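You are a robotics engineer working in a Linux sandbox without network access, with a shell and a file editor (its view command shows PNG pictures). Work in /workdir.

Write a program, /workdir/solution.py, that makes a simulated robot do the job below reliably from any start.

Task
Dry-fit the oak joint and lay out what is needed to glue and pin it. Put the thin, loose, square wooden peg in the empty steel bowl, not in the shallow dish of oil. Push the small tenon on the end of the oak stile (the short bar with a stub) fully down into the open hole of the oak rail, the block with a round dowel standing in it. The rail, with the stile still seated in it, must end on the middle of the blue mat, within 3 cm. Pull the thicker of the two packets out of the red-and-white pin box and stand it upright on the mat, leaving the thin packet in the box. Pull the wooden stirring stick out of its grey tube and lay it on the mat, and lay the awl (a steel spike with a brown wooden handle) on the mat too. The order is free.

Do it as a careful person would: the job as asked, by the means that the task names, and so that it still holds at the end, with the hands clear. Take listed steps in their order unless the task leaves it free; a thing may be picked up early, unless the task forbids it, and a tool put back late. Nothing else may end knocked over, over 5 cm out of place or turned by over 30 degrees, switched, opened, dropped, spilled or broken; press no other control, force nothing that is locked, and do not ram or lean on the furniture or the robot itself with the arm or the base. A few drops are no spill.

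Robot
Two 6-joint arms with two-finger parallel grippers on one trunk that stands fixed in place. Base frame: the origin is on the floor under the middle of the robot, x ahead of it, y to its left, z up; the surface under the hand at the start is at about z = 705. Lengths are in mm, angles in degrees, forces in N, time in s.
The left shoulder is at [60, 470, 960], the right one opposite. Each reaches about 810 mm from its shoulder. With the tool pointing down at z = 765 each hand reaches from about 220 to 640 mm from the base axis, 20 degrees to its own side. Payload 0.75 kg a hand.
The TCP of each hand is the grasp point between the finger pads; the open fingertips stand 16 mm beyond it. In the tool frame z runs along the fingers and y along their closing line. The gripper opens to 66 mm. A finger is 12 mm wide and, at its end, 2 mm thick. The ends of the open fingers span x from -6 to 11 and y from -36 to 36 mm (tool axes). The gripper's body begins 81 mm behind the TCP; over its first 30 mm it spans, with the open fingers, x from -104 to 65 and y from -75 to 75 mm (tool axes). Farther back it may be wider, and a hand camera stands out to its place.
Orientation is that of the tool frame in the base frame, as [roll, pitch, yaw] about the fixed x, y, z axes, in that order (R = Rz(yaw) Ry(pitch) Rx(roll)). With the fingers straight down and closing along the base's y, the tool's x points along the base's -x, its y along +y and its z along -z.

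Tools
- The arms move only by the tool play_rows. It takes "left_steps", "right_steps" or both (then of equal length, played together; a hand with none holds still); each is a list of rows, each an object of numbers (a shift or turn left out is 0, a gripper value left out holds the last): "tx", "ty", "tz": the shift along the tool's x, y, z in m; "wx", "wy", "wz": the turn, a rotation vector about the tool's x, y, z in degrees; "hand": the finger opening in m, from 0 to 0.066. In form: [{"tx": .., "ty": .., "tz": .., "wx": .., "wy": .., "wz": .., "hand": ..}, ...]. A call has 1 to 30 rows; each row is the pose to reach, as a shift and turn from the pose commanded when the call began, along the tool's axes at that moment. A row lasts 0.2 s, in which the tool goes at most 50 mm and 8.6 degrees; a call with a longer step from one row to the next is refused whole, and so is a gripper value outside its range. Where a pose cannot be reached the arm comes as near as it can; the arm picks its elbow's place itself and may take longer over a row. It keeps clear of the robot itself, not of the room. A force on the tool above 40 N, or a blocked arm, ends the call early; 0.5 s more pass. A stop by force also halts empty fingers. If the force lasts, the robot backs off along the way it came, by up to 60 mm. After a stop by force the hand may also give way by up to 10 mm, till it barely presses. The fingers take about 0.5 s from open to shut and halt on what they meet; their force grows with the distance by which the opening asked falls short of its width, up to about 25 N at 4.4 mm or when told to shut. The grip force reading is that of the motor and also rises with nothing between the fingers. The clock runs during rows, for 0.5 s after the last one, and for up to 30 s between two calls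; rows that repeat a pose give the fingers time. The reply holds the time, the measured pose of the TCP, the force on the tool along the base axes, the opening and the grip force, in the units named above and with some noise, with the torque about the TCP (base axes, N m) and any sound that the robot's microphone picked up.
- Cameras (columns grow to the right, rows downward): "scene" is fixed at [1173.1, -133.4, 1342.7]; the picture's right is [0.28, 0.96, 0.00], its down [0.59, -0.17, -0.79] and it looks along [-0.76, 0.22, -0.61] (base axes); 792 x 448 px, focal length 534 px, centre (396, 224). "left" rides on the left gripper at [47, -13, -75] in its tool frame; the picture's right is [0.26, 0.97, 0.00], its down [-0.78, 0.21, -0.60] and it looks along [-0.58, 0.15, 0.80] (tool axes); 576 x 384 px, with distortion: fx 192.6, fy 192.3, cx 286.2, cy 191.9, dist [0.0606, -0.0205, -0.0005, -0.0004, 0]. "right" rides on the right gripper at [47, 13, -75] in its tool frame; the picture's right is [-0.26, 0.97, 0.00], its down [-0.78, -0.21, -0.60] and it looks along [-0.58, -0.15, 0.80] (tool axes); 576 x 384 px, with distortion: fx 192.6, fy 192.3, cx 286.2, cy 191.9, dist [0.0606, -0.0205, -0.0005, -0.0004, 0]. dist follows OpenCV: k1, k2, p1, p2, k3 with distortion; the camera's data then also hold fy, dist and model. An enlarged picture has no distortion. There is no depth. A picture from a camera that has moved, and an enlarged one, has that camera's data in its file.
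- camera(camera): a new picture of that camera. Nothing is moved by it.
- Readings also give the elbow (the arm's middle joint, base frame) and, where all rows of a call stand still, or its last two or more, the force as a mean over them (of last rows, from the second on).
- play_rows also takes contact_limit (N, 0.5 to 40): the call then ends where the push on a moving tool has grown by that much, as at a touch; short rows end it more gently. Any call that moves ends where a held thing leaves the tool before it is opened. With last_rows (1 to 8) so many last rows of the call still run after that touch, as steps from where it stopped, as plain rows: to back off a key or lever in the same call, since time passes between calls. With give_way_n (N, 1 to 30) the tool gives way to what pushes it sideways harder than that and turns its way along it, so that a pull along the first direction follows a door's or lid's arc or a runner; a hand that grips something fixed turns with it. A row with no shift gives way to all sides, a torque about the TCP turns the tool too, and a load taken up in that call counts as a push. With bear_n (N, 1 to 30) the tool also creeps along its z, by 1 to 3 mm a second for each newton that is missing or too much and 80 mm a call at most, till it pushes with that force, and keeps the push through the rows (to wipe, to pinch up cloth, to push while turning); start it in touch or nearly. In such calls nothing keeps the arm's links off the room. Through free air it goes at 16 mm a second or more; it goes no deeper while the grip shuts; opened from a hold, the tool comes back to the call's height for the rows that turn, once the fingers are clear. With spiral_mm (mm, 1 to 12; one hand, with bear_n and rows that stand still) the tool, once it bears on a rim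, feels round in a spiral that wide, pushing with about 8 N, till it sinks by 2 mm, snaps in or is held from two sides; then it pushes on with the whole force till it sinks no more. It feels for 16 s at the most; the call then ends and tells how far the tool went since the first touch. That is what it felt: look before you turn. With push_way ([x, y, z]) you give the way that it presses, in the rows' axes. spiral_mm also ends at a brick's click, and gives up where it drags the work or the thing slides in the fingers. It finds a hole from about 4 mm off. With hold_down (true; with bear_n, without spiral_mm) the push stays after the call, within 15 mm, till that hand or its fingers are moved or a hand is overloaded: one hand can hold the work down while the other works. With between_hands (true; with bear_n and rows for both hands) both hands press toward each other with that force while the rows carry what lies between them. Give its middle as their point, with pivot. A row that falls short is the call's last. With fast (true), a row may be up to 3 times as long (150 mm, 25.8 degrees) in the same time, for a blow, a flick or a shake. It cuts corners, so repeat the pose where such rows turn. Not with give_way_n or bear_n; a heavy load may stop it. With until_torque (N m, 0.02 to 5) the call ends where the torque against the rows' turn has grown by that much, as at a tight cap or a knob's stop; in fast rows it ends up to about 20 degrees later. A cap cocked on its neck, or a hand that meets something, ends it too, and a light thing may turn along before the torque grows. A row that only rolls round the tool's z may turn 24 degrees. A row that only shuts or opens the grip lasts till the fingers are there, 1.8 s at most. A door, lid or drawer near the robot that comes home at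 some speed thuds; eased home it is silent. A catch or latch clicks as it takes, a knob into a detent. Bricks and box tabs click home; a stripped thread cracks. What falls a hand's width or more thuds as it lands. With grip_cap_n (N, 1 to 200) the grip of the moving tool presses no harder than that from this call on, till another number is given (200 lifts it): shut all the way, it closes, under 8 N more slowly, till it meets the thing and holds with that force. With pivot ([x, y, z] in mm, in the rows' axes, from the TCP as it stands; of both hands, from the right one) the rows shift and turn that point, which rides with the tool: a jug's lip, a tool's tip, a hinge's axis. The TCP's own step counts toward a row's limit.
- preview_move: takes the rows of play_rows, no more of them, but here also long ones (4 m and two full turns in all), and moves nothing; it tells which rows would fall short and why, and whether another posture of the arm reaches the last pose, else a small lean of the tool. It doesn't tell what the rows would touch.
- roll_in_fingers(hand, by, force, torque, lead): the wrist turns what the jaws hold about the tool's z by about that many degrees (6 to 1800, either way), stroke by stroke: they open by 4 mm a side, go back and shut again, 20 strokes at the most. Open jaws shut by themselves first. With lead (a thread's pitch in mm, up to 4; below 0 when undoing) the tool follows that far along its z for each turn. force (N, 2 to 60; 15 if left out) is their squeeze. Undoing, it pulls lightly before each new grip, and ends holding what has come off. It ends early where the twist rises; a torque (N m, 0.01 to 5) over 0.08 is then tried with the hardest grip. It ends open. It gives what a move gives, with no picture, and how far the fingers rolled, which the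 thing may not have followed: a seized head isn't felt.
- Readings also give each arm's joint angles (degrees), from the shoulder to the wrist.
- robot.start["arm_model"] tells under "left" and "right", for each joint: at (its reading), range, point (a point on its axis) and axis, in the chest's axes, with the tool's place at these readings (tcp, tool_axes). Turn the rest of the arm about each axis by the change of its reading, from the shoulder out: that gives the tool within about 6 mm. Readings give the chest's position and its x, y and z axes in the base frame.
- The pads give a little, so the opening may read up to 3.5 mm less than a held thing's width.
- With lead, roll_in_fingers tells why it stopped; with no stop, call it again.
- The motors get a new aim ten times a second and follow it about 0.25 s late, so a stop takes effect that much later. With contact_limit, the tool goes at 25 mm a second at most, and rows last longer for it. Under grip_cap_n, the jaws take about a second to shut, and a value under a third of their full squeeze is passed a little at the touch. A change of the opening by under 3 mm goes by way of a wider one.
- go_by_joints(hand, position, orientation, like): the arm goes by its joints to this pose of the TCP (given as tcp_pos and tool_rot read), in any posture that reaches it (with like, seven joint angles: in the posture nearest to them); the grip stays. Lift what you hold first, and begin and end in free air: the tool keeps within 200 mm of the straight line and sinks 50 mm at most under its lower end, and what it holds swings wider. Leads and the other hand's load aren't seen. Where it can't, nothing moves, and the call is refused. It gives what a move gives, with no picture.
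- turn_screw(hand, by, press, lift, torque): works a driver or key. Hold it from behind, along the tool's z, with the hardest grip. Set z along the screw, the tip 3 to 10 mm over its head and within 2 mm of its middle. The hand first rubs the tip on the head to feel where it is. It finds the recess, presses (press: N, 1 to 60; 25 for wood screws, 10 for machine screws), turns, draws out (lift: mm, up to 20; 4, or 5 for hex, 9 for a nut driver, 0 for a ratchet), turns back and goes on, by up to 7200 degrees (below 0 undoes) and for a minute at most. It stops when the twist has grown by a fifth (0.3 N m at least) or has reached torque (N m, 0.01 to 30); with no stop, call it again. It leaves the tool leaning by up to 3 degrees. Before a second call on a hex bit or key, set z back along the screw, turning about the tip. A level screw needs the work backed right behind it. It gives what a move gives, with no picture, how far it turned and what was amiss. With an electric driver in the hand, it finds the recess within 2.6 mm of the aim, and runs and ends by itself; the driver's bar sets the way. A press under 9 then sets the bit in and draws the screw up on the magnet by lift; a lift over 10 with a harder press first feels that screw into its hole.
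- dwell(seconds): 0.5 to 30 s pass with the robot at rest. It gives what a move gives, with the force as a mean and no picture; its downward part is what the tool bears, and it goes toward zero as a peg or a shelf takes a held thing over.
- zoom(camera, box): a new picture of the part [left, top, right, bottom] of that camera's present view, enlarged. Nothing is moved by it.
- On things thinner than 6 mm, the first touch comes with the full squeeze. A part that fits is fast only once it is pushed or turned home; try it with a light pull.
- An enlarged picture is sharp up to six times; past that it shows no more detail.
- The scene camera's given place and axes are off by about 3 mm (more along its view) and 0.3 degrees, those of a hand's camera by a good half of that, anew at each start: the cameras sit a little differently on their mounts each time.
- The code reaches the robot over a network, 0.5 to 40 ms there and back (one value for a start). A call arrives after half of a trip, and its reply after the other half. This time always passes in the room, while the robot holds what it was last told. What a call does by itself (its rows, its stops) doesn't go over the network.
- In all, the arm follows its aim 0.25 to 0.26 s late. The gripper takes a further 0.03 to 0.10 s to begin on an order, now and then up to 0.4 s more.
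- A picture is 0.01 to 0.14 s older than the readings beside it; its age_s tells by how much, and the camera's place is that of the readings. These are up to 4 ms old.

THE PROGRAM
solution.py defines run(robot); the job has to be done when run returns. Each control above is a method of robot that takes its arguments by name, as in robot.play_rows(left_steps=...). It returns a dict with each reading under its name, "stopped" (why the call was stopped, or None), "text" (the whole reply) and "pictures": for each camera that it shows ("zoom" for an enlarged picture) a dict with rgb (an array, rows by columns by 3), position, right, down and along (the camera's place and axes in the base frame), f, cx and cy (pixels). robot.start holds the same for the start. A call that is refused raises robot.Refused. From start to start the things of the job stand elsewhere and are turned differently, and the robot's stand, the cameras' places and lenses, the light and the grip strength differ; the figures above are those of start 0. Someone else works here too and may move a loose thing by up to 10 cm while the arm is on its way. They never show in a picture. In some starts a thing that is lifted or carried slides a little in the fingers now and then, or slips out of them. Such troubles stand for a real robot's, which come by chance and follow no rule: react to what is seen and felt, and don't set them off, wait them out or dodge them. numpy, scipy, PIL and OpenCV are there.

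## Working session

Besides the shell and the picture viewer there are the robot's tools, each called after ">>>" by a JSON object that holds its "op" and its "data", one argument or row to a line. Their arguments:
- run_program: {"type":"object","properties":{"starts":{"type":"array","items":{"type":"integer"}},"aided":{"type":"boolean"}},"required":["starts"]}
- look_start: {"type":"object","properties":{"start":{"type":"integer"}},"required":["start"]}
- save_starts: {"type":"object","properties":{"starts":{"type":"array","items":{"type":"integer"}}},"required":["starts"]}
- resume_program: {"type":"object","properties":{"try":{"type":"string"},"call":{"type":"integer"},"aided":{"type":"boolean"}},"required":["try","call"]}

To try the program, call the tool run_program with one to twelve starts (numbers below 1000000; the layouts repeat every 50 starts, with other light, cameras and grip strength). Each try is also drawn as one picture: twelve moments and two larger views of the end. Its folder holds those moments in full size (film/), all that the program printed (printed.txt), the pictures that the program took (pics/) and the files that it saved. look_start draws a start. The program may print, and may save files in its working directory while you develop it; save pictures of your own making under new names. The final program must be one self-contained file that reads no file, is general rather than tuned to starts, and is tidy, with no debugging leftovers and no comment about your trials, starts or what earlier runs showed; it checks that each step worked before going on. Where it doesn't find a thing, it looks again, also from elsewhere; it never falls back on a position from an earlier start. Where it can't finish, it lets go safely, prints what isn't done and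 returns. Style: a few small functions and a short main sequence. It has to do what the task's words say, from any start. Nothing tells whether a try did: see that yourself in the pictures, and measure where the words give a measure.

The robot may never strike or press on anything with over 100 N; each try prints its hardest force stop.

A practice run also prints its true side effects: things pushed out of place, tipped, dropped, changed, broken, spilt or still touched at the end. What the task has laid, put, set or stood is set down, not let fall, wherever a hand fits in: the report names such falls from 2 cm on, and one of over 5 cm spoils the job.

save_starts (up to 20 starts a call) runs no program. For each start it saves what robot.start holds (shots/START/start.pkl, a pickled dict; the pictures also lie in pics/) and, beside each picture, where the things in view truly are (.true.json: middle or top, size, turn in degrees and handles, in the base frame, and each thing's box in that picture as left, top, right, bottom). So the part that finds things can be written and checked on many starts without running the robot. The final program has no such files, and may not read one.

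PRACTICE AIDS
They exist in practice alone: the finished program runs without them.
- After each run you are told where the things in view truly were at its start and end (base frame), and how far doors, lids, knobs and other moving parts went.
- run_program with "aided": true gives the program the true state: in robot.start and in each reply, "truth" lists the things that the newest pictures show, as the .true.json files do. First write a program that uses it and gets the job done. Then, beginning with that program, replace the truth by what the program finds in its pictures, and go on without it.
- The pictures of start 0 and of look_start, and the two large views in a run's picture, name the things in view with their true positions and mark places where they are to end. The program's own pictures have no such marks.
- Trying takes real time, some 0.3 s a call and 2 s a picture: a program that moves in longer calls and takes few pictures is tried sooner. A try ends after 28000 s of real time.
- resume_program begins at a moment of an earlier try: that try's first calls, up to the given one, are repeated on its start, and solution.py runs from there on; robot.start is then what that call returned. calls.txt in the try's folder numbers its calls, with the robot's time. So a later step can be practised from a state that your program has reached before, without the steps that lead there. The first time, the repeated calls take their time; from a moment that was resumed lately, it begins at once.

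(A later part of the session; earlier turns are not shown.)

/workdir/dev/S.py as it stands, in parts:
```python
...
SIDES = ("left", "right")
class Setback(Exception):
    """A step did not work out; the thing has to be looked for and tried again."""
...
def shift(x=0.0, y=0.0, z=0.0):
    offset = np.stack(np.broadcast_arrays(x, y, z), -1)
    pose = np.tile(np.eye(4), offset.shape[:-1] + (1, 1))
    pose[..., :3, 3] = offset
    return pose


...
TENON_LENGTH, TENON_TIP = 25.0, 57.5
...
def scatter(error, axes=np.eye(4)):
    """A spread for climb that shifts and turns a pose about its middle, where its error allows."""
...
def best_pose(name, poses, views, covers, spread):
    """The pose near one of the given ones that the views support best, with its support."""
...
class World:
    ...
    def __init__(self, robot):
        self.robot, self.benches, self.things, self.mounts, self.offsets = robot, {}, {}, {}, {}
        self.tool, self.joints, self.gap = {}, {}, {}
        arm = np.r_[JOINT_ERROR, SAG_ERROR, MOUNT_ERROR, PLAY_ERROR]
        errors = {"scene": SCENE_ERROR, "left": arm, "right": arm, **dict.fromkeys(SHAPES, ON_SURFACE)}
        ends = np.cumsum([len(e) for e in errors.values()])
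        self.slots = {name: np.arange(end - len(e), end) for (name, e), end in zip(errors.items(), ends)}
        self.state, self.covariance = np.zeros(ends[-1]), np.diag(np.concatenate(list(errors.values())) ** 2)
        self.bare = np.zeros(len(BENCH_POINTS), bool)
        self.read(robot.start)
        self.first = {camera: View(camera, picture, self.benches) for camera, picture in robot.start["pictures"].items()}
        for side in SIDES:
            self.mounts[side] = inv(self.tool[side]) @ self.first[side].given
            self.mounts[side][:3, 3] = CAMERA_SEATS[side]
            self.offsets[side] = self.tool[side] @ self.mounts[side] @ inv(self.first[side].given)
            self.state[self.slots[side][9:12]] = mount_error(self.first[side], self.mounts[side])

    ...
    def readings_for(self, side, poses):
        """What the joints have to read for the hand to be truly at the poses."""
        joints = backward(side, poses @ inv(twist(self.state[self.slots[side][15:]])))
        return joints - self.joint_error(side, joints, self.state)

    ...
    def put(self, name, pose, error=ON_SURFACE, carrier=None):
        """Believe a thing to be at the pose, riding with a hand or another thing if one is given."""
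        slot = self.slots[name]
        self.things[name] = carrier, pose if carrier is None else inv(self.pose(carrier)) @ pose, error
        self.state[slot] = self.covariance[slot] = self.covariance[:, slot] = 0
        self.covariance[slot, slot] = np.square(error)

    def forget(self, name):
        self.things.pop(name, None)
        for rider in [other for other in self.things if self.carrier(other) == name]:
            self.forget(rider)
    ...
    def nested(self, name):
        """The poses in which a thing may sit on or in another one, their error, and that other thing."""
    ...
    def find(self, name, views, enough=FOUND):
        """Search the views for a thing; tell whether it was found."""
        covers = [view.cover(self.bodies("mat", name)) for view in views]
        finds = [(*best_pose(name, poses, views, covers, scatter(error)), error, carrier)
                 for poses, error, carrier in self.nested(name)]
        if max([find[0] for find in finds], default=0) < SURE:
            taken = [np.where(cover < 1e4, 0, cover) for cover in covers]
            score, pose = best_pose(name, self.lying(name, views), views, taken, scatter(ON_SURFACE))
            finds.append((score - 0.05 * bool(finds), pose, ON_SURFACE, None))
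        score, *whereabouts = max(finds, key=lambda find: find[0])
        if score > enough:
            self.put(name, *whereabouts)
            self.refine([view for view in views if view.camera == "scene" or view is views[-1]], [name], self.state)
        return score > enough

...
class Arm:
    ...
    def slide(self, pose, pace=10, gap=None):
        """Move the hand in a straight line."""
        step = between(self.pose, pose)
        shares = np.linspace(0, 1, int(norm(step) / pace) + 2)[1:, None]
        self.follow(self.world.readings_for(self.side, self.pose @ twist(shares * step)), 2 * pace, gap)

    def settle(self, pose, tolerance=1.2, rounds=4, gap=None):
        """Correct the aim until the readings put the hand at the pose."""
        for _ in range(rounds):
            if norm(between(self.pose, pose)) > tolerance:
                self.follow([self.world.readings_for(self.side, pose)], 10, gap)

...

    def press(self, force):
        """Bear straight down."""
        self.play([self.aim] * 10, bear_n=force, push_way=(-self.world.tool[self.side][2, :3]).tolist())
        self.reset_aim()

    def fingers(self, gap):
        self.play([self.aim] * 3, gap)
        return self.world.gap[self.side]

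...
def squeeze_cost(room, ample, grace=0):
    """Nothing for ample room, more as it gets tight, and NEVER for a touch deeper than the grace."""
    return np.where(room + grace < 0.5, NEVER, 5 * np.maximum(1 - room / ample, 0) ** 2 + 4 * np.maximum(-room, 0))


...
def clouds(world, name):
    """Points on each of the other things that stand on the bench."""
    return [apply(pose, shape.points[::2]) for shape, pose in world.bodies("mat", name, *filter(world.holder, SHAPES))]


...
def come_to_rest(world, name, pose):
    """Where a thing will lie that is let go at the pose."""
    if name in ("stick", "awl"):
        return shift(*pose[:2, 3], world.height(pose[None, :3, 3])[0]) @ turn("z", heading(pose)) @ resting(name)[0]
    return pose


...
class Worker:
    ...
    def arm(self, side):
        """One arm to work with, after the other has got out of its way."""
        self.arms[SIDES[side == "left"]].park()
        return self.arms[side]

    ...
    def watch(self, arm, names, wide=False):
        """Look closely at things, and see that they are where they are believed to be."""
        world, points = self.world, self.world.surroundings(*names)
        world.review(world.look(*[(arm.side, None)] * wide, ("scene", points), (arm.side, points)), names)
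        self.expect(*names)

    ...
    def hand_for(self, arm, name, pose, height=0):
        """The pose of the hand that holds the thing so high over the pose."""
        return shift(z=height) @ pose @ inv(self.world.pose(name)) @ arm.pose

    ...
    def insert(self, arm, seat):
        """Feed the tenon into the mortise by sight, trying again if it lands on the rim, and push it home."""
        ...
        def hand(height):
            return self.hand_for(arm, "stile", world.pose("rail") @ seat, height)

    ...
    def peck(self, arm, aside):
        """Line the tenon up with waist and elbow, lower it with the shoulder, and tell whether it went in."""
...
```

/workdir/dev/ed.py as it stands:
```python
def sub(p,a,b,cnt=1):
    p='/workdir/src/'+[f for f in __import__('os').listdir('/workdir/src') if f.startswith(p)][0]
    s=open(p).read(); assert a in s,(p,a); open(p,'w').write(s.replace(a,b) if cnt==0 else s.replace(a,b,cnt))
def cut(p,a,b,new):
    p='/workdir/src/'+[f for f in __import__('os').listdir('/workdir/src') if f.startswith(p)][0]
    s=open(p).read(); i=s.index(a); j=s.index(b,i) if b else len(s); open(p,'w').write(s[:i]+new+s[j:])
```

```bash
cd /workdir; cat src/s5_plan.py
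```

```text
# ---------------------------------------------------------------- choosing grips and places

NEVER = 1e6
# For each thing: (points to grip, turns that put the closing line along y and the hand over z,
# width there, how far the fingertips go past the point, extra cost).
HOLDS = {
    "peg": [([(x, 0, 0) for x in (0, -10, 10)], turn("x", span(0, 270, 90)), 10, (2,), 0)],
    "rail": [([(x, 0, 6) for x in (0, -10, 10)], [np.eye(4)], 60, (16, 10), 0),
             ([(40, 0, 45)], [turn("z", 90)], 10, (12,), 30)],
    "stile": [([(x, 0, 0) for x in (-12, -25, -38)], turn("x", [0, 180]), 40, (11, 7), 0),
              ([(x, 0, 0) for x in (-12, -25, -38)], turn("x", [90, 270]), 30, (15, 7), 0)],
    "packet": [([(x, 0, 36) for x in span(-36, 36, 6)], [np.eye(4)], 44, (5,), 0),
               ([(x, 0, 25) for x in span(-24, 24, 12)], [np.eye(4)], 44, (12,), 0)],
    "stick": [([(x, 0, 0) for x in (0, -30, 30, -55, 55, -75, 75)], turn("x", [0, 180]), 16, (9, 5, 2), 0)],
    "awl": [([(x, 0, 0) for x in (-35, -45)], turn("x", span(-30, 30, 7.5)), 37, (13, 9, 6), 0),
            ([(7, 0, 0)], turn("x", span(-48, 48, 8)), 15, (9, 6, 4), 6),
            ([(x, 0, 0) for x in (22, 45)], turn("x", span(-45, 45, 7.5)), 5, (7, 4), 12)],
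}
BALANCE = {"peg": (0, 0.02), "rail": (0, 0.15), "stile": (-12, 0.03), "packet": (0, 0.15),
           "stick": (0, 0.02), "awl": (-35, 0.03)}


@lru_cache(maxsize=None)
def grips(name):
    """The ways to grip a thing, as arrays: the tool's pose in its axes, its width, and a cost."""
    found, (balance, lever) = [], BALANCE[name]
    for points, turns, width, depths, extra in HOLDS[name]:
        for point, axes, yaw, lean, depth in product(points, turns, (0, 180), span(-60, 60, 7.5), depths):
            past = (depth - 7 * abs(np.sin(np.radians(lean)))) / np.cos(np.radians(lean))
            pose = shift(*point) @ axes @ tool_pose((0, 0, 0), yaw, lean) @ shift(-4, 0, past - 17)
            room = hand_shape(WIDE_OPEN + 4).distance(apply(inv(pose), SHAPES[name].points[::3]))
            if room > 3:
                found.append((pose, width, extra + lever * abs(point[0] - balance) + 4 * (1 - depth / depths[0])))
    return [np.array(column) for column in zip(*found)]


def squeeze_cost(room, ample, grace=0):
    """Nothing for ample room, more as it gets tight, and NEVER for a touch deeper than the grace."""
    return np.where(room + grace < 0.5, NEVER, 5 * np.maximum(1 - room / ample, 0) ** 2 + 4 * np.maximum(-room, 0))


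def posture_cost(world, side, poses, width, grace=0):
    """How awkward the tool poses are for an arm; NEVER if out of reach or too near the bench or the robot."""
    joints = world.readings_for(side, poses)
    room = leeway(joints)
    cost = np.where(room + grace < 2, NEVER, 20 / (np.maximum(room, 0) + 2) + 6 * np.maximum(-room, 0))
    cost += 6 * (1 + poses[..., 2, 2]) + (joints[..., 3] / 90) ** 2 + (joints[..., 5] / 120) ** 2
    shape, chosen = hand_shape(opening(width)), cost < NEVER
    points = np.vstack([shape.corners, shape.edge[::3]])
    x, z = (poses[chosen][:, axis] @ np.c_[points, np.ones(len(points))].T for axis in (0, 2))
    cost[chosen] += squeeze_cost(np.maximum(x - 170, abs(z - 813) - 20).min(1) - 12, 20, 2 * grace)
    cost[chosen] += squeeze_cost(z[:, points[:, 2] < 0].min(1) - TABLE - 10, 15, 2 * grace)
    cost[chosen] += squeeze_cost(z.min(1) - world.height(poses[chosen][:, :3, 3]), 1, grace)
    return cost


def crowding(clouds, pose, width, grace=0):
    """How tight it is for the hand among the point clouds, on its way in and as the fingers close."""
    poses, shape = inv(pose @ shift(z=np.array([0, -20, -APPROACH]))), hand_shape(opening(width), opening(width) - width)
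    near = [cloud for cloud in clouds if norm(cloud[::20] - pose[:3, 3], axis=1).min() < 260]
    return sum(squeeze_cost(shape.distance(apply(poses, cloud).reshape(-1, 3)), 10, grace) for cloud in near)


def clouds(world, name):
    """Points on each of the other things that stand on the bench."""
    return [apply(pose, shape.points[::2]) for shape, pose in world.bodies("mat", name, *filter(world.holder, SHAPES))]


def cheapest(costs, extra, count=1, limit=250):
    """The (total, index) pairs with the least sum of a known cost and a slowly computed extra one."""
    best = []
    for index in np.argsort(costs)[:limit]:
        if costs[index] >= (best[-1][0] if len(best) == count else NEVER):
            break
        best = sorted(best + [(costs[index] + extra(index), index)])[:count]
    return [pair for pair in best if pair[0] < NEVER]


def shuffled(costs, whim):
    """The costs with some chance in them once whim is above zero, so that a second try differs from the first."""
    return costs + np.random.default_rng(whim).random(len(costs)) * 3 * min(whim, 3)


def spaced(world, name, poses, ample):
    """The poses that leave room between a thing and the others, and what they cost."""
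    others = cKDTree(np.vstack(clouds(world, name))[:, :2])
    outline = np.vstack([SHAPES[name].corners[::4], SHAPES[name].skin[:40]])
    room = others.query(apply(poses, outline)[..., :2], distance_upper_bound=60)[0].min(1)
    return poses[room > 8], squeeze_cost(room[room > 8], ample) + squeeze_cost(room[room > 8] - 7.5, 12)


def mat_margin(world, name, poses):
    """How far inside the mat's edges a thing would lie."""
    corners = apply(inv(world.pose("mat")) @ poses, SHAPES[name].corners)
    return ([160, 100] - abs(corners[..., :2])).min((-1, -2))


def seating_cost(world, rails):
    """For each pose of the rail, how hard it would be to bring the stile there, directly or by a stopover."""
    holds, widths, costs = grips("stile")
    some = (holds[:, 0, 2] > 0.4) & (widths == 40) & (costs < 0.5)
    best = np.full(len(rails), 100.0)
    for side in SIDES if "stile" in world.things else ():
        picks = posture_cost(world, side, world.pose("stile") @ holds[some], 40)
        picks = np.minimum(picks, np.where(holds[some, 0, 2] < 0.65, 20, NEVER))
        seats = posture_cost(world, side, chain(rails, SEATS, holds[some]), 40, -3).reshape(len(rails), -1, len(picks))
        best = np.minimum(best, (seats + picks).min((1, 2)))
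    return best


def goals(world, name):
    """The poses in which a thing may end, and what they cost."""
    yaws = turn("z", span(0, 345, 15))
    if name == "stile":
        return world.pose("rail") @ SEATS, np.zeros(len(SEATS))
    if name == "peg":
        poses = chain(shift(*world.pose("bowl")[:2, 3], TABLE + 9), yaws, resting(name))
        return poses, np.zeros(len(poses))
    top = shift(*world.pose("mat")[:2, 3], TABLE + 4) @ turn("z", heading(world.pose("mat")))
    if name == "rail":
        poses, costs = spaced(world, name, chain(top, grid((-8, 0, 8), (-8, 0, 8)), yaws, resting(name)), 35)
        return poses, costs + 0.3 * norm((poses - top)[:, :2, 3], axis=1) + seating_cost(world, poses)
    poses = chain(top, grid(span(-140, 140, 10), span(-80, 80, 10)), yaws)
    poses, costs = spaced(world, name, poses[mat_margin(world, name, poses) > (-3 if name == "stick" else 4)], 35)
    costs += 2 * squeeze_cost(mat_margin(world, name, poses) + 4, 20) + 4 - norm((poses - top)[:, :2, 3], axis=1) / 40
    drops = np.array([0, 4, 8] if name == "stick" else [0])
    rests = chain(shift(z=drops), resting(name))
    return chain(poses, rests), (costs[:, None] + np.repeat(drops / 4, len(resting(name)))).ravel()


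def sample(count, most):
    return np.random.default_rng(0).permutation(count)[:most]


def stopovers(world, name):
    """Free places on the bench from which a thing can be taken to its goal, and what that would cost."""
    poses, costs = spaced(world, name, chain(grid(span(290, 530, 30), span(-300, 150, 30), TABLE), turn("z", span(0, 330, 30))), 60)
    footprint = apply(poses, block(*np.ptp(SHAPES[name].corners, axis=0) + 50))[..., :2]
    bare = cKDTree(BENCH_POINTS[world.bare, :2]).query(footprint)[0].max(1) < 14
    chosen = np.flatnonzero(bare)[np.argsort(costs[bare])[:500]]
    rests, (ends, end_costs), (holds, widths, hold_costs) = resting(name), goals(world, name), grips(name)
    poses, some = chain(poses[chosen], rests[:1] if name == "awl" else rests), sample(len(ends), 200)
    onward = np.full(len(poses), 200.0)
    for side in SIDES:
        gap, tried = widths.max(), sample(len(holds), 400)
        last = (posture_cost(world, side, ends[some, None] @ holds[tried], gap) + end_costs[some, None]).min(0, initial=NEVER) + hold_costs[tried]
        best = np.argsort(last)[:min(60, (last < NEVER).sum())]
        if len(best):
            onward = np.minimum(onward, (posture_cost(world, side, poses[:, None] @ holds[tried[best]], gap) + last[best]).min(1))
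    onward = np.repeat(onward.reshape(len(chosen), -1), len(rests) if name == "awl" else 1, axis=1)
    costs = (onward + costs[chosen, None]).ravel()
    poses = chain(poses, inv(rests[0]) @ rests) if name == "awl" else poses
    return poses, costs


def placing(world, side, name, holds, widths, hold_costs, ends, end_costs, grace=0):
    """The cheapest pair of a grip and an end pose, as (cost, index of the grip, end pose); or None."""
    some = sample(len(ends), 150000 // len(holds))
    hands = ends[some, None] @ holds
    costs = posture_cost(world, side, hands, max(widths), grace) + end_costs[some, None] + hold_costs
    others, hands = clouds(world, name), hands.reshape(-1, 4, 4)
    for cost, index in cheapest(costs.ravel(), lambda k: crowding(others, hands[k], widths[k % len(holds)], grace)):
        return cost, index % len(holds), ends[some[index // len(holds)]]


def picking(world, side, name, grace=0, whim=0):
    """The best grips that an arm can take on a thing where it is, as (cost, index) pairs."""
    holds, widths, costs = grips(name)
    hands, others = world.pose(name) @ holds, clouds(world, name)
    for width in np.unique(widths):
        no_way_in = posture_cost(world, side, hands @ shift(z=-APPROACH), width, 2.5 * grace) >= NEVER
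        costs = costs + np.where(widths == width, posture_cost(world, side, hands, width, grace) + NEVER * no_way_in, 0)
    return cheapest(shuffled(costs, whim), lambda k: crowding(others, hands[k], widths[k], grace), 100, 500)


def choose_grip(world, name, whim=0):
    """The arm, the grip, the thing's width there and the grace needed, to take it to its goal or a stopover."""
    holds, widths, _ = grips(name)
    for grace in (0, 2, 4):
        picks = {side: picking(world, side, name, grace, whim) for side in SIDES}
        for targets in (goals, stopovers):
            ends, plans = targets(world, name), []
            for side in (side for side in SIDES if picks[side]):
                costs, chosen = (np.array(column) for column in zip(*picks[side]))
                plan = placing(world, side, name, holds[chosen], widths[chosen], costs, *ends, grace)
                plans += [(plan[0], side, chosen[plan[1]])] if plan else []
            if plans:
                _, side, index = min(plans)
                return side, holds[index], widths[index], grace
    raise Setback(f"no arm can take the {name}")


def choose_place(world, side, name, width, whim=0):
    """Where to set down the held thing, whether that is its goal, and the grace needed."""
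    hold = inv(world.pose(name)) @ world.pose(side)
    for grace, targets in product((1, 3), (goals, stopovers)):
        ends, costs = targets(world, name)
        plan = placing(world, side, name, hold[None], [width], 0, ends, shuffled(costs, whim), grace)
        if plan:
            return plan[2], targets is goals, grace
    raise Setback(f"there is no place to set down the {name}")


def choose_spare_place(world, side, name, width):
    """A pose of the hand that lays the held thing on the bench, if need be swivelling it in the fingers."""
    swivels = span(-60, 60, 10)
    holds = inv(world.pose(name)) @ world.pose(side) @ shift(4, 0, 10) @ turn("y", swivels) @ shift(-4, 0, -10)
    plan = placing(world, side, name, holds, [width] * len(holds), abs(swivels), *stopovers(world, name), 3)
    if not plan:
        raise Setback(f"there is no place to put the {name} aside")
    return plan[2] @ holds[plan[1]]


def come_to_rest(world, name, pose):
    """Where a thing will lie that is let go at the pose."""
    if name in ("stick", "awl"):
        return shift(*pose[:2, 3], world.height(pose[None, :3, 3])[0]) @ turn("z", heading(pose)) @ resting(name)[0]
    return pose
```

```bash
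cd /workdir; cat src/s6_task.py; cat dev/hooks.py dev/mk.py dev/ed.py
```

```text
# ---------------------------------------------------------------- the work

ORDER = ("peg", "rail", "stile", "packet", "stick", "awl")
DESTINATION = {"peg": "bowl", "stile": "rail"}
LIFT = {"packet": 100, "stick": 135}
BENCH_PARTS = [block(330, 380, 130, (x, y, TABLE + 55)) for x in (370, 640) for y in (-170, 190)]
LOOKOUTS = [("right", (340, -170, 1010)), ("left", (380, 170, 1030)), ("left", (540, 290, 1000)),
            ("right", (480, -220, 960)), ("right", (300, -60, 930)), ("left", (440, 120, 960))]
ATTEMPTS, ROUNDS, PECKS = 4, 3, 8


class Worker:
    """Looks for the things and moves them with both arms."""

    def __init__(self, robot):
        self.world, self.unseen, self.setbacks = World(robot), set(), dict.fromkeys(ORDER, 0)
        self.mishaps = Setback, robot.Refused
        self.arms = {side: Arm(self.world, side) for side in SIDES}
        for arm in self.arms.values():
            arm.reset_aim()

    def arm(self, side):
        """One arm to work with, after the other has got out of its way."""
        self.arms[SIDES[side == "left"]].park()
        return self.arms[side]

    def park(self):
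        for arm in self.arms.values():
            arm.park()

    def survey(self, lookouts=0, names=()):
        """Look over the bench, from ever more places, until all things are known; check the named ones closely."""
        world, views = self.world, []
        self.park()
        for stage, lookout in enumerate([None, *LOOKOUTS]):
            if lookout is None:
                fresh = world.look(*(("scene", part) for part in BENCH_PARTS))
            elif not world.held(lookout[0]):
                side, point = lookout
                self.arm(side).travel(tool_pose(point), WIDE_OPEN)
                fresh = world.look((side, None), (side, block(200, 300, 1, (point[0] + 60, point[1], TABLE))))
            views += fresh
            world.review(fresh, names)
            for name in world.missing():
                world.find(name, views, SURE if stage < lookouts else FOUND)
            if stage >= lookouts and self.unseen.issuperset(world.missing()):
                break
        self.unseen = set(world.missing())

    def need(self, *names):
        """Search for what has got lost; these things must be known."""
        self.unseen -= set(names)
        if not self.unseen.issuperset(self.world.missing()):
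            self.survey()
        self.expect(*names)

    def expect(self, *names):
        for name in names:
            if name not in self.world.things:
                raise Setback(f"the {name} isn't to be seen")

    def watch(self, arm, names, wide=False):
        """Look closely at things, and see that they are where they are believed to be."""
        world, points = self.world, self.world.surroundings(*names)
        world.review(world.look(*[(arm.side, None)] * wide, ("scene", points), (arm.side, points)), names)
        self.expect(*names)

    def confirm(self, arm, name, hand, width, grace):
        """See that a planned pose of the hand is still within reach and free."""
        if max(posture_cost(self.world, arm.side, hand[None], width, grace + 2.5)[0],
               crowding(clouds(self.world, name), hand, width, grace + 2.5)) >= NEVER:
            raise Setback(f"the hand no longer fits at the {name}")

    def pick_up(self, name):
        world = self.world
        side, hold, width, grace = choose_grip(world, name, self.setbacks[name])
        arm, planned = self.arm(side), world.pose(name) @ hold

        def aim(wide):
            self.watch(arm, [name], wide)
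            if norm(between(planned, world.pose(name) @ hold) * [1, 1, 1, 2, 2, 2]) > 25:
                raise Setback(f"the {name} has moved")
            self.confirm(arm, name, world.pose(name) @ hold, width, grace)
            return world.pose(name) @ hold

        arm.travel(planned @ shift(z=-APPROACH), WIDE_OPEN)
        arm.slide(aim(True) @ shift(z=-28))
        hand = aim(False)
        arm.settle(hand @ shift(z=-28), gap=opening(width))
        self.grasp(arm, name, hand, width)
        world.put(name, arm.pose @ twist(between(arm.pose, hand) * [1, 0, 1, 0, 1, 0]) @ inv(hold), IN_FINGERS, side)
        arm.width, axis = width, world.pose(name)[:3, 0]
        way = axis * np.sign(axis[2]) if abs(axis[2]) > 0.9 else np.array([0, 0, 1])
        arm.slide(shift(*way * LIFT.get(name, 50)) @ arm.pose)
        self.check_hold(arm, name)

    def grasp(self, arm, name, hand, width):
        """Shut the fingers on a thing, a little higher up if they catch something beside it too."""
        for rise in (0, 2.5, 5):
            arm.slide(shift(z=rise) @ hand, 5, opening(width))
            arm.settle(shift(z=rise) @ hand, 1.5, 2)
            if norm(between(arm.pose, hand)[:3]) > 10:
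                break
            gap = arm.fingers(0)
            if width - min(width / 2, 7) < gap < width + 0.8:
                return
            arm.fingers(opening(width))
            if gap < width:
                break
        arm.let_go(width)
        raise Setback(f"the fingers missed the {name}")

    def check_hold(self, arm, name):
        """Make sure that the thing is still in the fingers, and see how it sits there."""
        if arm.has_lost():
            raise Setback(f"the {name} has slipped out of the fingers")
        self.watch(arm, [name])

    def hand_for(self, arm, name, pose, height=0):
        """The pose of the hand that holds the thing so high over the pose."""
        return shift(z=height) @ pose @ inv(self.world.pose(name)) @ arm.pose

    def set_down(self, name):
        world, arm = self.world, self.arm(self.world.holder(name))
        pose, final, grace = choose_place(world, arm.side, name, arm.width, self.setbacks[name])
        base = DESTINATION.get(name, "mat")
        seating, planned = final and name == "stile", world.pose(base)
        arm.travel(self.hand_for(arm, name, pose, APPROACH))
        self.check_hold(arm, name)
        self.watch(arm, [base] if final else [name], wide=True)
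        if final:
            moved = world.pose(base) @ inv(planned) if seating else shift(*(world.pose(base) - planned)[:2, 3])
            if norm((moved @ pose - pose)[:3, 3]) > 15:
                raise Setback(f"the {base} has moved")
            pose = moved @ pose
        self.confirm(arm, name, self.hand_for(arm, name, pose), arm.width, grace)
        if seating:
            self.insert(arm, inv(world.pose(base)) @ pose)
        else:
            arm.slide(self.hand_for(arm, name, pose, 14))
            self.check_hold(arm, name)
            arm.settle(self.hand_for(arm, name, pose, 12), 1.5)
            arm.slide(self.hand_for(arm, name, pose, -1), 4)
        pose = world.pose(name) if seating else come_to_rest(world, name, pose)
        nest = (IN_MORTISE if seating else LEANING, base) if final and name in DESTINATION else ()
        world.put(name, pose, *nest)
        arm.let_go(arm.width)
        self.watch(arm, [name])

    def insert(self, arm, seat):
        """Feed the tenon into the mortise by sight, trying again if it lands on the rim, and push it home."""
        world = self.world

        def hand(height):
            return self.hand_for(arm, "stile", world.pose("rail") @ seat, height)

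        for miss in range(PECKS):
            arm.slide(hand(TENON_LENGTH + 22))
            self.watch(arm, ["stile", "rail"])
            above = world.readings_for(arm.side, hand(TENON_LENGTH)) - [0, 0.9, 0, 0, 0, 0]
            arm.follow([above], 5)
            self.watch(arm, ["stile", "rail"])
            if self.peck(arm, 0.3 * miss * np.array([np.cos(2.4 * miss), np.sin(2.4 * miss), 0])):
                break
        else:
            arm.slide(hand(TENON_LENGTH + 22))
            raise Setback("the tenon doesn't go into the mortise")
        arm.slide(hand(-2), 4)
        arm.press(15)
        self.watch(arm, ["stile", "rail"])

    def peck(self, arm, aside):
        """Line the tenon up with waist and elbow, lower it with the shoulder, and tell whether it went in."""
        def tip():
            return (self.world.pose("stile") @ shift(TENON_TIP))[:3, 3]

        mouth = (self.world.pose("rail") @ MORTISE)[:3, 3] + aside
        if norm(mouth - tip()) > 20:
            raise Setback("the tenon isn't over the mortise")
        for _ in range(30):
            slopes = arm.slopes(tip())
            way = mouth - tip()
            if norm(way - slopes[:, 1] * way[2] / slopes[2, 1]) < 0.5 or way[2] > -1:
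                break
            arm.nudge(np.clip(0.7 * np.linalg.solve(slopes, way), -0.12, 0.12) * [1, 0, 1])
        arm.nudge([0, (way[2] - 2) / slopes[2, 1], 0], 6)
        arm.nudge(np.linalg.solve(slopes, [0, 0, -8]), 4)
        return tip()[2] < mouth[2] - 4.5

    def done(self, name):
        world = self.world
        base = DESTINATION.get(name, "mat")
        if name not in world.things or base not in world.things or world.holder(name):
            return False
        pose = inv(world.pose(base)) @ world.pose(name)
        if name == "peg":
            return norm(pose[:2, 3]) < 35 and pose[2, 3] < 10
        if name == "stile":
            return pose[2, 0] < -0.98 and norm(pose[:2, 3] - MORTISE[:2, 3]) < 5 and pose[2, 3] < SEATS[0, 2, 3] + 2
        if name == "rail":
            return norm(pose[:2, 3]) < 22
        lowest = apply(pose, SHAPES[name].corners)[:, 2].min()
        return mat_margin(world, name, world.pose(name)) > -12 and lowest < 8 and (name != "packet" or pose[2, 2] > 0.98)

    def undone(self):
        return [name for name in ORDER if not self.done(name)]

    def put_aside(self, arm):
        """Lay what the hand holds on a free part of the bench."""
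        name = self.world.held(arm.side)
        if name:
            hand = choose_spare_place(self.world, arm.side, name, arm.width)
            self.arm(arm.side).travel(shift(z=LIFT.get(name, APPROACH)) @ hand)
            arm.slide(hand, 5)
            self.world.forget(name)
            arm.let_go(arm.width)

    def attempt(self, step, *arguments):
        """Tell whether a step went through; if not, get the hands clear."""
        try:
            step(*arguments)
            return True
        except self.mishaps as reason:
            print(reason)
        for arm in self.arms.values():
            with suppress(*self.mishaps):
                arm.back_off()
        return False

    def move(self, name):
        """Take a thing one step toward its goal."""
        self.need(name, DESTINATION.get(name, "mat"))
        if not self.done(name):
            if not self.world.holder(name):
                self.pick_up(name)
            self.set_down(name)

    def bring(self, name):
        """Take a thing to its goal, trying again after each setback, and end with empty hands."""
        limit = self.setbacks[name] + ATTEMPTS
        for _ in range(2 * ATTEMPTS):
            if not self.done(name) and self.setbacks[name] < limit:
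                self.setbacks[name] += not self.attempt(self.move, name)
        for arm in self.arms.values():
            any(self.attempt(self.put_aside, arm) for _ in range(ATTEMPTS))


def run(robot):
    worker = Worker(robot)
    worker.attempt(worker.survey, 2)
    for _ in range(ROUNDS):
        for name in ORDER:
            worker.bring(name)
        if worker.attempt(worker.survey, 0, ORDER) and not worker.undone():
            break
    worker.attempt(worker.park)
    if worker.undone():
        print("Not done:", ", ".join(worker.undone()))


# ================= dev hooks
import time as _time, pickle as _pickle, traceback as _tb
np.set_printoptions(precision=1,suppress=True,linewidth=200)
#COMMON
class _Rec:
    def __init__(s,r): s.r=r; s.start=r.start; s.Refused=r.Refused; s.n=0; s.log=[]; s.truth={}; s.t=0; s.last=r.start; s.fresh={}; s.seen={}
    def __getattr__(s,k):
        def f(**kw):
            r=getattr(s.r,k)(**kw); s.n+=1
            if 'left_tcp_pos' in r: s.t=r.get('time',s.t); s.last=r
            s.fresh=truth_poses(r['truth']) if r.get('truth') else {}
            s.truth.update(s.fresh); s.seen[s.n]=s.fresh
            s.log.append((s.n,k,kw if k!='play_rows' else {a:(b[-1] if isinstance(b,list) else b) for a,b in kw.items()},{a:b if a!='pictures' else {c:dict(p,rgb=cv2.imencode('.png',p['rgb'])[1]) for c,p in b.items()} for a,b in r.items()}))
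            return r
        return f
def _wrap(cls,name,after):
    old=getattr(cls,name) if cls else globals()[name]
    def new(*a,**k):
        t=_time.process_time(); r=old(*a,**k); after(r,_time.process_time()-t,*a,**k); return r
    setattr(cls,name,new) if cls else globals().__setitem__(name,new)
_F=[]
def _p(*a):
    if not _F: _F.append(open('dbg.txt','w'))
    _print(f'[{_R.n} {_R.t:.0f}s]',*a,file=_F[0],flush=True)
_print=print
def print(*a):
    _p('PRINT',*a)
    if str(a[0]).startswith(('Not','calls','Trace')): _print(*a)
def _err(w,n):
    T=_R.fresh.get(n)
    if T is None or n not in w.things: return ''
    return str((w.pose(n)-T)[:3,3])
def _look(vs,t,w,*shots):
  for k,v in enumerate(vs):
    cam=v.camera; _R.fresh=_R.seen[_R.n-len(vs)+1+k]; _p('look',_R.n-len(vs)+1+k,cam,f'f{v.focal[0]:.0f} {t:.1f}s',' '.join(f'{n[:5]}:{a:.2f}/{b:.2f}{_err(w,n)}' for n,(a,b) in v.support.items() if b>.15))
    cv2.imwrite(f'o{_R.n-len(vs)+1+k:03d}_{cam}.jpg',draw(v,w,False)[...,::-1],[1,88])
  _R.fresh={a:b for k in range(len(vs)) for a,b in _R.seen[_R.n-len(vs)+1+k].items()}
_wrap(World,'look',_look)
_wrap(None,'best_pose',lambda r,t,n,*a:_p('  best',n,f'{r[0]:.2f}',r[1][:3,3],f'{heading(r[1]):.0f} {t:.1f}s',(r[1]-_R.truth[n])[:3,3] if n in _R.truth else ''))
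_wrap(World,'track',lambda r,t,w,n,vs:_p('  track',n,'%.2f/%.2f'%w.check(n,vs),w.pose(n)[:3,3],_err(w,n),'inhand '+str(between(np.eye(4),inv(w.pose(n))@w.pose(w.holder(n)))) if w.holder(n) else '',f'{t:.1f}s'))
def _lean(T): return f'{T[:3,3]} lean {np.degrees(np.arccos(-T[2,2])):.0f} toward {np.degrees(np.arctan2(T[1,2],T[0,2])):.0f} x {heading(T):.0f}'
_wrap(None,'choose_grip',lambda r,t,w,n,k:_p('GRIP',n,r[0],'w',r[2],'grace',r[3],_lean(w.pose(n)@r[1]),'q',w.readings_for(r[0],w.pose(n)@r[1]),'site',r[1][:3,3],f'{t:.1f}s'))
_wrap(None,'choose_place',lambda r,t,w,s,n,g,k:_p('PLACE',n,r[1],r[2],r[0][:3,3],f'{heading(r[0]):.0f}','hand',_lean(r[0]@inv(w.pose(n))@w.pose(s)),f'{t:.1f}s'))
def _mv(tag):
    def f(r,t,a,pose,*x,**k): _p('   ',tag,a.side,'miss',(a.pose-pose)[:3,3],between(a.pose,pose)[3:],'at',a.pose[:3,3],'lead',a.aim-a.joints,'F',_R.last[a.side+'_contact_force'],f'{t:.1f}s' if t>.5 else '')
    return f
for _n in('travel','slide','settle'): _wrap(Arm,_n,_mv(_n))
_wrap(Arm,'press',lambda r,t,a,f,**k:_p('    press',f,k,a.pose[:3,3]))
_wrap(Arm,'fingers',lambda r,t,a,g:_p('    fingers',g,'->',r))
def _ng(r,t,a,d,n=1):
    w=a.world; tip=(w.pose('stile')@shift(TENON_TIP))[:3,3]; way=(w.pose('rail')@MORTISE)[:3,3]-tip; s=a.slopes(tip)
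    _p('      nudge',np.round(d,2).tolist(),'way',way,'cross',(way-s[:,1]*way[2]/s[2,1])[:2],'lead',(a.aim-a.joints)[:3].round(2).tolist(),'F',_R.last[a.side+'_contact_force'])
_wrap(Arm,'nudge',_ng)
_wrap(Worker,'peck',lambda r,t,*a:_p('PECK',r))
def _snap(w,tag):
    d={k:v for k,v in w.__dict__.items() if k not in('robot','first')}; _pickle.dump(d,open(f'w{_R.n:03d}_{tag}.pkl','wb'))
_cg,_cp=choose_grip,choose_place
def choose_grip(w,n,k): _snap(w,'g'+n); return _cg(w,n,k)
def choose_place(w,s,n,g,k): _snap(w,'p'+n); return _cp(w,s,n,g,k)
_run=run
def run(robot):
    global _R
    _R=_Rec(robot); t=_time.process_time()
    try: _run(_R)
    except Exception: print(_tb.format_exc())
    _pickle.dump(_R.log,open('log.pkl','wb')); _pickle.dump(robot.start,open('start.pkl','wb'))
    print('calls',_R.n,'sim',_R.t,'cpu',round(_time.process_time()-t))
import glob,sys
src=''.join(open(f).read() for f in sorted(glob.glob('/workdir/src/s[0-9]_*.py')))
if 'final' not in sys.argv:
    src+=open('/workdir/dev/hooks.py').read().replace('#COMMON',open('/workdir/dev/common.py').read())
    for a in sys.argv[1:]: src+='\n'+(open(a).read() if a.endswith('.py') else a)+'\n'
open('/workdir/solution.py','w').write(src)
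compile(src,'s','exec'); print(src.count('\n'),'lines')
def sub(p,a,b,cnt=1):
    p='/workdir/src/'+[f for f in __import__('os').listdir('/workdir/src') if f.startswith(p)][0]
    s=open(p).read(); assert a in s,(p,a); open(p,'w').write(s.replace(a,b) if cnt==0 else s.replace(a,b,cnt))
def cut(p,a,b,new):
    p='/workdir/src/'+[f for f in __import__('os').listdir('/workdir/src') if f.startswith(p)][0]
    s=open(p).read(); i=s.index(a); j=s.index(b,i) if b else len(s); open(p,'w').write(s[:i]+new+s[j:])
```

```bash
cd /workdir/dev; cat t_plan.py; cat sumplan.py; cat lgx.sh; ls /workdir /workdir/dev /workdir/runs
```

```text
from tools import *
import sys
def lean(T): return f'lean {np.degrees(np.arccos(-T[2,2])):.0f}>{np.degrees(np.arctan2(T[1,2],T[0,2])):.0f}'
def setup(s):
    w=World(Fake(s)); T=start_truth(s)
    if 'box' not in T: T['box']=shift(10,260,35.5)@T['mat']@turn('z',90)
    for n in T: w.put(n,T[n])
    P=BENCH_POINTS; w.bare=(P[:,0]>T['mat'][0,3]-322)&(w.height(P)==TABLE)
    for side in SIDES: w.joints[side]=backward(side,Arm(w,side).home)
    return w
if __name__=='__main__':
  for s in map(int,sys.argv[1:]):
    w=setup(s); t=time.time(); out=f'{s}: rail x {w.pose("rail")[0,3] if "rail" in w.things else 0}'
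    for n in ORDER:
        if n not in w.things or DESTINATION.get(n,'mat') not in w.things: out+=f' {n} unseen'; continue
        out+=f'\n   {n}'
        for k in range(3):
            try:
                side,hold,width,gr=choose_grip(w,n); H=w.pose(n)@hold
                w.joints[side]=w.readings_for(side,H); w.put(n,w.pose(n),IN_FINGERS,side)
                pose,final,g2=choose_place(w,side,n,width)
                out+=f' | {"GRACE " if gr or g2>1 else ""}{side[0]} {lean(H)} {hold[:3,3].round()} -> {pose[:2,3].round()} y{heading(pose):.0f} {lean(pose@hold)}'
                w.put(n,pose@(inv(turn("x",np.degrees(np.arctan2(pose[2,1],pose[2,2])))) if n=='awl' else np.eye(4))); w.joints[side]=backward(side,Arm(w,side).home)
                if final: break
            except Setback as e: out+=f' **{e}**'; break
    print(out,f'{time.time()-t:.0f}s',flush=True)
import sys,re,collections
cur=None;C=collections.defaultdict(list)
for l in open(sys.argv[1]):
    if re.match(r'\d+:',l):
        cur=int(l.split(':')[0])
        if 'unseen' in l: C['unseen'].append(cur)
        continue
    n=l.split()[0]
    if 'GRACE' in l: C[n+' grace'].append(cur)
    if '**' in l: C[n+' FAIL'].append(cur)
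    elif l.count('|')>1: C[n+' relay%d'%(l.count('|')-1)].append(cur)
for k in sorted(C): print(k,C[k])
#!/bin/bash
# run from to [filter]
awk -F'[][ ]' -v a=$2 -v b=$3 '$2>=a && $2<=b' /workdir/runs/$1/dbg.txt | grep -v "${4:-ZZZ}" | sed 's/\[ */[/g; s/  */ /g' | cut -c1-${5:-190}
/workdir:
dev
pics
runs
shots
solution.py
src
start0
summ.py
summ2.py

/workdir/dev:
S.py
a1.py
a2.py
a3.py
a4.py
a5.py
a6.py
a7.py
b1.py
b2.py
b3.py
c1.py
c2.py
c3.py
c4.py
c5.py
c6.py
c7.py
c8.py
col.py
common.py
d1.py
d10.py
d11.py
d12.py
d13.py
d14.py
d15.py
d16.py
d17.py
d18.py
d19.py
d2.py
d3.py
d4.py
d5.py
d6.py
d7.py
d8.py
d9.py
e1.py
e1p.py
e1q.py
ed.py
fr.py
g1.py
hooks.py
lg.py
lgx.sh
mk.py
p1.py
p2.py
p3.py
p4.py
plib.py
sh.py
src_bak1
sumplan.py
t_plan.py
tools.py
vis0.py

/workdir/runs:
003_start0
004_start0
005_start1
006_start0
007_start1
007_start13
007_start18
007_start19
007_start2
007_start3
007_start32
007_start6
007_start7
007_start9
008_start0
009_start0
010_start0
011_start0
011_start2
011_start5
012_start0
012_start18
012_start2
012_start5
013_start0
014_start0
014_start10
014_start13
014_start15
014_start18
014_start2
```

```bash
cd /workdir/dev; cat > /tmp/e.py <<'EOF'
from ed import *
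cut('s4','    def press(self, force):','    def fingers','')
sub('s6','''            if self.peck(arm, 0.3 * miss * np.array([np.cos(2.4 * miss), np.sin(2.4 * miss), 0])):
                break
        else:
            arm.slide(hand(TENON_LENGTH + 22))
            raise Setback("the tenon doesn't go into the mortise")
        arm.slide(hand(-2), 4)
        arm.press(15)
        self.watch(arm, ["stile", "rail"])
''','''            entered = self.peck(arm, 0.3 * miss * np.array([np.cos(2.4 * miss), np.sin(2.4 * miss), 0]))
            world.put("rail", world.pose("rail"))
            if entered:
                arm.slide(hand(-4), 4)
                self.watch(arm, ["stile", "rail"])
                return shift(z=max((world.pose("stile") - world.pose("rail") @ seat)[2, 3], 0)) @ world.pose("rail") @ seat
        arm.slide(hand(TENON_LENGTH + 22))
        raise Setback("the tenon doesn't go into the mortise")
''')
sub('s6','''        """Feed the tenon into the mortise by sight, trying again if it lands on the rim, and push it home."""''',
'''        """Feed the tenon into the mortise by sight, trying again if it lands on the rim; push it home and tell its pose."""''')
sub('s6','''            self.insert(arm, inv(world.pose(base)) @ pose)
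''','''            pose = self.insert(arm, inv(world.pose(base)) @ pose)
''')
sub('s6','''            arm.settle(self.hand_for(arm, name, pose, 12), 1.5)
            arm.slide(self.hand_for(arm, name, pose, -1), 4)
        pose = world.pose(name) if seating else come_to_rest(world, name, pose)
''','''            arm.slide(self.hand_for(arm, name, pose, -1), 4)
            pose = come_to_rest(world, name, pose)
''')
sub('s5','''    others, hands = clouds(world, name), hands.reshape(-1, 4, 4)
''','''    if name == "packet":
        costs += squeeze_cost(world.readings_for(side, hands)[..., 2] - STRAINED_ELBOW, 10, grace)
    others, hands = clouds(world, name), hands.reshape(-1, 4, 4)
''')
sub('s5','''NEVER = 1e6
''','''NEVER = 1e6
STRAINED_ELBOW = 51  # stretched farther with the heavy packet, the arm's friction reads like a collision
''')
EOF
python3 /tmp/e.py 2>&1 || (cp /tmp/e.py ./e_tmp.py; python3 e_tmp.py); sed -i "/_wrap(Arm,'press'/d" hooks.py; cat tools.py | head -60; python3 mk.py
```

```text
Traceback (most recent call last):
  File "/tmp/e.py", line 1, in <module>
    from ed import *
ModuleNotFoundError: No module named 'ed'
import json,pickle,cv2,numpy as np,glob,time
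src=''.join(open(f).read() for f in sorted(glob.glob('/workdir/src/s[0-9]_*.py')))
open('/workdir/dev/S.py','w').write(src)
from S import *
np.set_printoptions(precision=1,suppress=True,linewidth=170)
exec(open('/workdir/dev/common.py').read())
def sheet(ims,cols,name='z.png'):
    h=max(i.shape[0] for i in ims);w=max(i.shape[1] for i in ims)
    S=np.zeros((h*((len(ims)+cols-1)//cols),w*cols,3),np.uint8)
    for k,i in enumerate(ims): S[k//cols*h:k//cols*h+i.shape[0],k%cols*w:k%cols*w+i.shape[1]]=i
    cv2.imwrite('/workdir/pics/'+name,S[...,::-1])
def start_truth(s):
    return truth_poses([t for c in('scene','left','right') for t in json.load(open(f'/workdir/shots/{s}/pics/000_{c}.true.json'))['things']])
class Fake:
    def __init__(s,n): s.start=pickle.load(open(f'/workdir/shots/{n}/start.pkl','rb'))
    def camera(s,camera): return {'pictures':{camera:s.start['pictures'][camera]}}
def plot(pts,title='',size=(440,300)):
    """pts: (x,y,colour)"""
    im=np.full((size[1],size[0],3),255,np.uint8); P=np.array([p[:2] for p in pts]); lo,hi=P.min(0),P.max(0); lo,hi=lo-.05*(hi-lo),hi+.05*(hi-lo)
    f=lambda x,y:(int(35+(x-lo[0])/(hi[0]-lo[0])*(size[0]-40)),int(size[1]-18-(y-lo[1])/(hi[1]-lo[1])*(size[1]-25)))
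    for a in(0,1):
        st=10**np.floor(np.log10((hi-lo)[a]/3)); st*=1 if (hi-lo)[a]/st<8 else 2 if (hi-lo)[a]/st<16 else 5
        for v in np.arange(np.ceil(lo[a]/st),hi[a]/st)*st:
            p,q=(f(v,lo[1]),f(v,hi[1])) if a==0 else (f(lo[0],v),f(hi[0],v)); cv2.line(im,p,q,(215,215,215)); cv2.putText(im,f'{v:.4g}',(p[0]-10,p[1]+13) if a==0 else (1,p[1]+4),0,.36,(0,0,0))
    for x,y,c in pts: cv2.circle(im,f(x,y),2,c,-1)
    cv2.putText(im,title,(45,14),0,.5,(0,120,0)); return im
def load_pic(run,n):
    f=glob.glob(f'/workdir/runs/{run}/pics/{n:03d}_*.png')[0]; d=json.load(open(f[:-4]+'.json')); d['rgb']=cv2.imread(f)[...,::-1].copy(); return d
class Replay:
    """feeds a recorded run to a World"""
    def __init__(s,run):
        d=f'/workdir/runs/{run}/'; s.log=pickle.load(open(d+'log.pkl','rb')); s.start=pickle.load(open(d+'start.pkl','rb')); s.truth=truth_poses(s.start.get('truth',[])); s.fresh={}
    def camera(s,**k): return s.now
    zoom=camera
    def looks(s,w):
        for n,k,kw,r in s.log:
            s.n=n
            if 'left_tcp_pos' in r:
                w.read(r)
            if r.get('pictures') and k in('camera','zoom'):
                s.now={'pictures':{c:dict(p,rgb=cv2.imdecode(p['rgb'],1)) for c,p in r['pictures'].items()}}; s.fresh=truth_poses(r.get('truth',[])); s.truth.update(s.fresh)
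                yield kw['camera']
def rgb_of(v): return (np.clip(cv2.cvtColor(v.lab/np.float32([1,1.5,1.5]),cv2.COLOR_Lab2RGB),0,1)*255).astype(np.uint8)
def crop(v,T,name,size=300,r=85,bodies=()):
    c,d=v.project(T[:3,3]); k=size/2/(r*v.focal[0]/d); M=np.array([[k,0,size/2-k*c[0]],[0,k,size/2-k*c[1]]]); im=cv2.warpAffine(rgb_of(v),M,(size,size),flags=cv2.INTER_CUBIC)
    if name:
        sh=SHAPES[name]; P=apply(T,sh.edge[sh.outline(apply(inv(T),v.pose[None,:3,3]))[0]]); P=P[v.first_hit([(sh,T),*bodies],P-v.pose[:3,3])>.995]
        for u in v.project(P)[0]: cv2.circle(im,tuple(np.round(M@np.r_[u,1]).astype(int)),0,(0,255,0),-1)
    return im
G1=[f'007_start{s}' for s in (1,2,3,6,7,9,13,18,19,32)]

def snap(run,pat):
    w=World.__new__(World); f=sorted(glob.glob(f'/workdir/runs/{run}/w{pat}*.pkl'))[-1]; w.__dict__.update(pickle.load(open(f,'rb'))); return w
def lean(T): return f'lean {np.degrees(np.arccos(-T[2,2])):.0f}>{np.degrees(np.arctan2(T[1,2],T[0,2])):.0f}'
class Tape:
    """plays back recorded replies in order"""
    Refused=KeyError
    def __init__(s,run):
        R=Replay(run); s.log,s.start,s.truth,s.n=R.log,R.start,dict(R.truth),0
    def __getattr__(s,k):
1531 lines
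```

```bash
cd /workdir/dev; cat > e_tmp.py <<'EOF'
from ed import *
sub('s3','''        self.tool, self.joints, self.gap = {}, {}, {}
''','''        self.tool, self.joints, self.gap = {}, {}, {}
        self.stowed = {"packet", "thin packet", "stick"}
''')
sub('s3','''        self.covariance[slot, slot] = np.square(error)

''','''        self.covariance[slot, slot] = np.square(error)
        if carrier in SIDES:
            self.stowed.discard(name)

''')
sub('s3','''        finds = [(*best_pose(name, poses, views, covers, scatter(error)), error, carrier)
                 for poses, error, carrier in self.nested(name)]
''','''        finds = []
        for poses, error, carrier in self.nested(name):
            score, pose = best_pose(name, poses, views, covers, scatter(error))
            finds.append((score + 0.15 * (name in self.stowed), pose, error, carrier))
''')
EOF
python3 e_tmp.py; python3 mk.py; export OMP_NUM_THREADS=1 OPENBLAS_NUM_THREADS=1; python3 -c "import tools"; (python3 t_plan.py $(seq 0 19) > /tmp/pa.txt 2>&1 &) ; python3 t_plan.py $(seq 20 39) > /tmp/pb.txt 2>&1; sleep 20; cat /tmp/pa.txt /tmp/pb.txt > /tmp/p.txt; python3 sumplan.py /tmp/p.txt
```

```text
1536 lines
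awl grace [18]
awl relay1 [0, 1, 2, 3, 4, 5, 6, 7, 8, 9, 10, 11, 12, 13, 14, 15, 16, 17, 18, 19, 20, 21, 22, 23, 24, 25, 26, 27, 28, 29, 30, 31, 32, 33, 34, 35, 36, 37, 38, 39]
peg relay1 [10, 16, 21, 32, 33, 35]
stick relay1 [0, 1, 2, 3, 4, 5, 6, 7, 8, 9, 10, 11, 12, 13, 14, 15, 16, 17, 18, 19, 20, 21, 22, 23, 24, 25, 26, 27, 28, 29, 30, 31, 32, 33, 34, 35, 36, 37, 38, 39]
stile relay1 [8, 15, 17, 30, 39]
```

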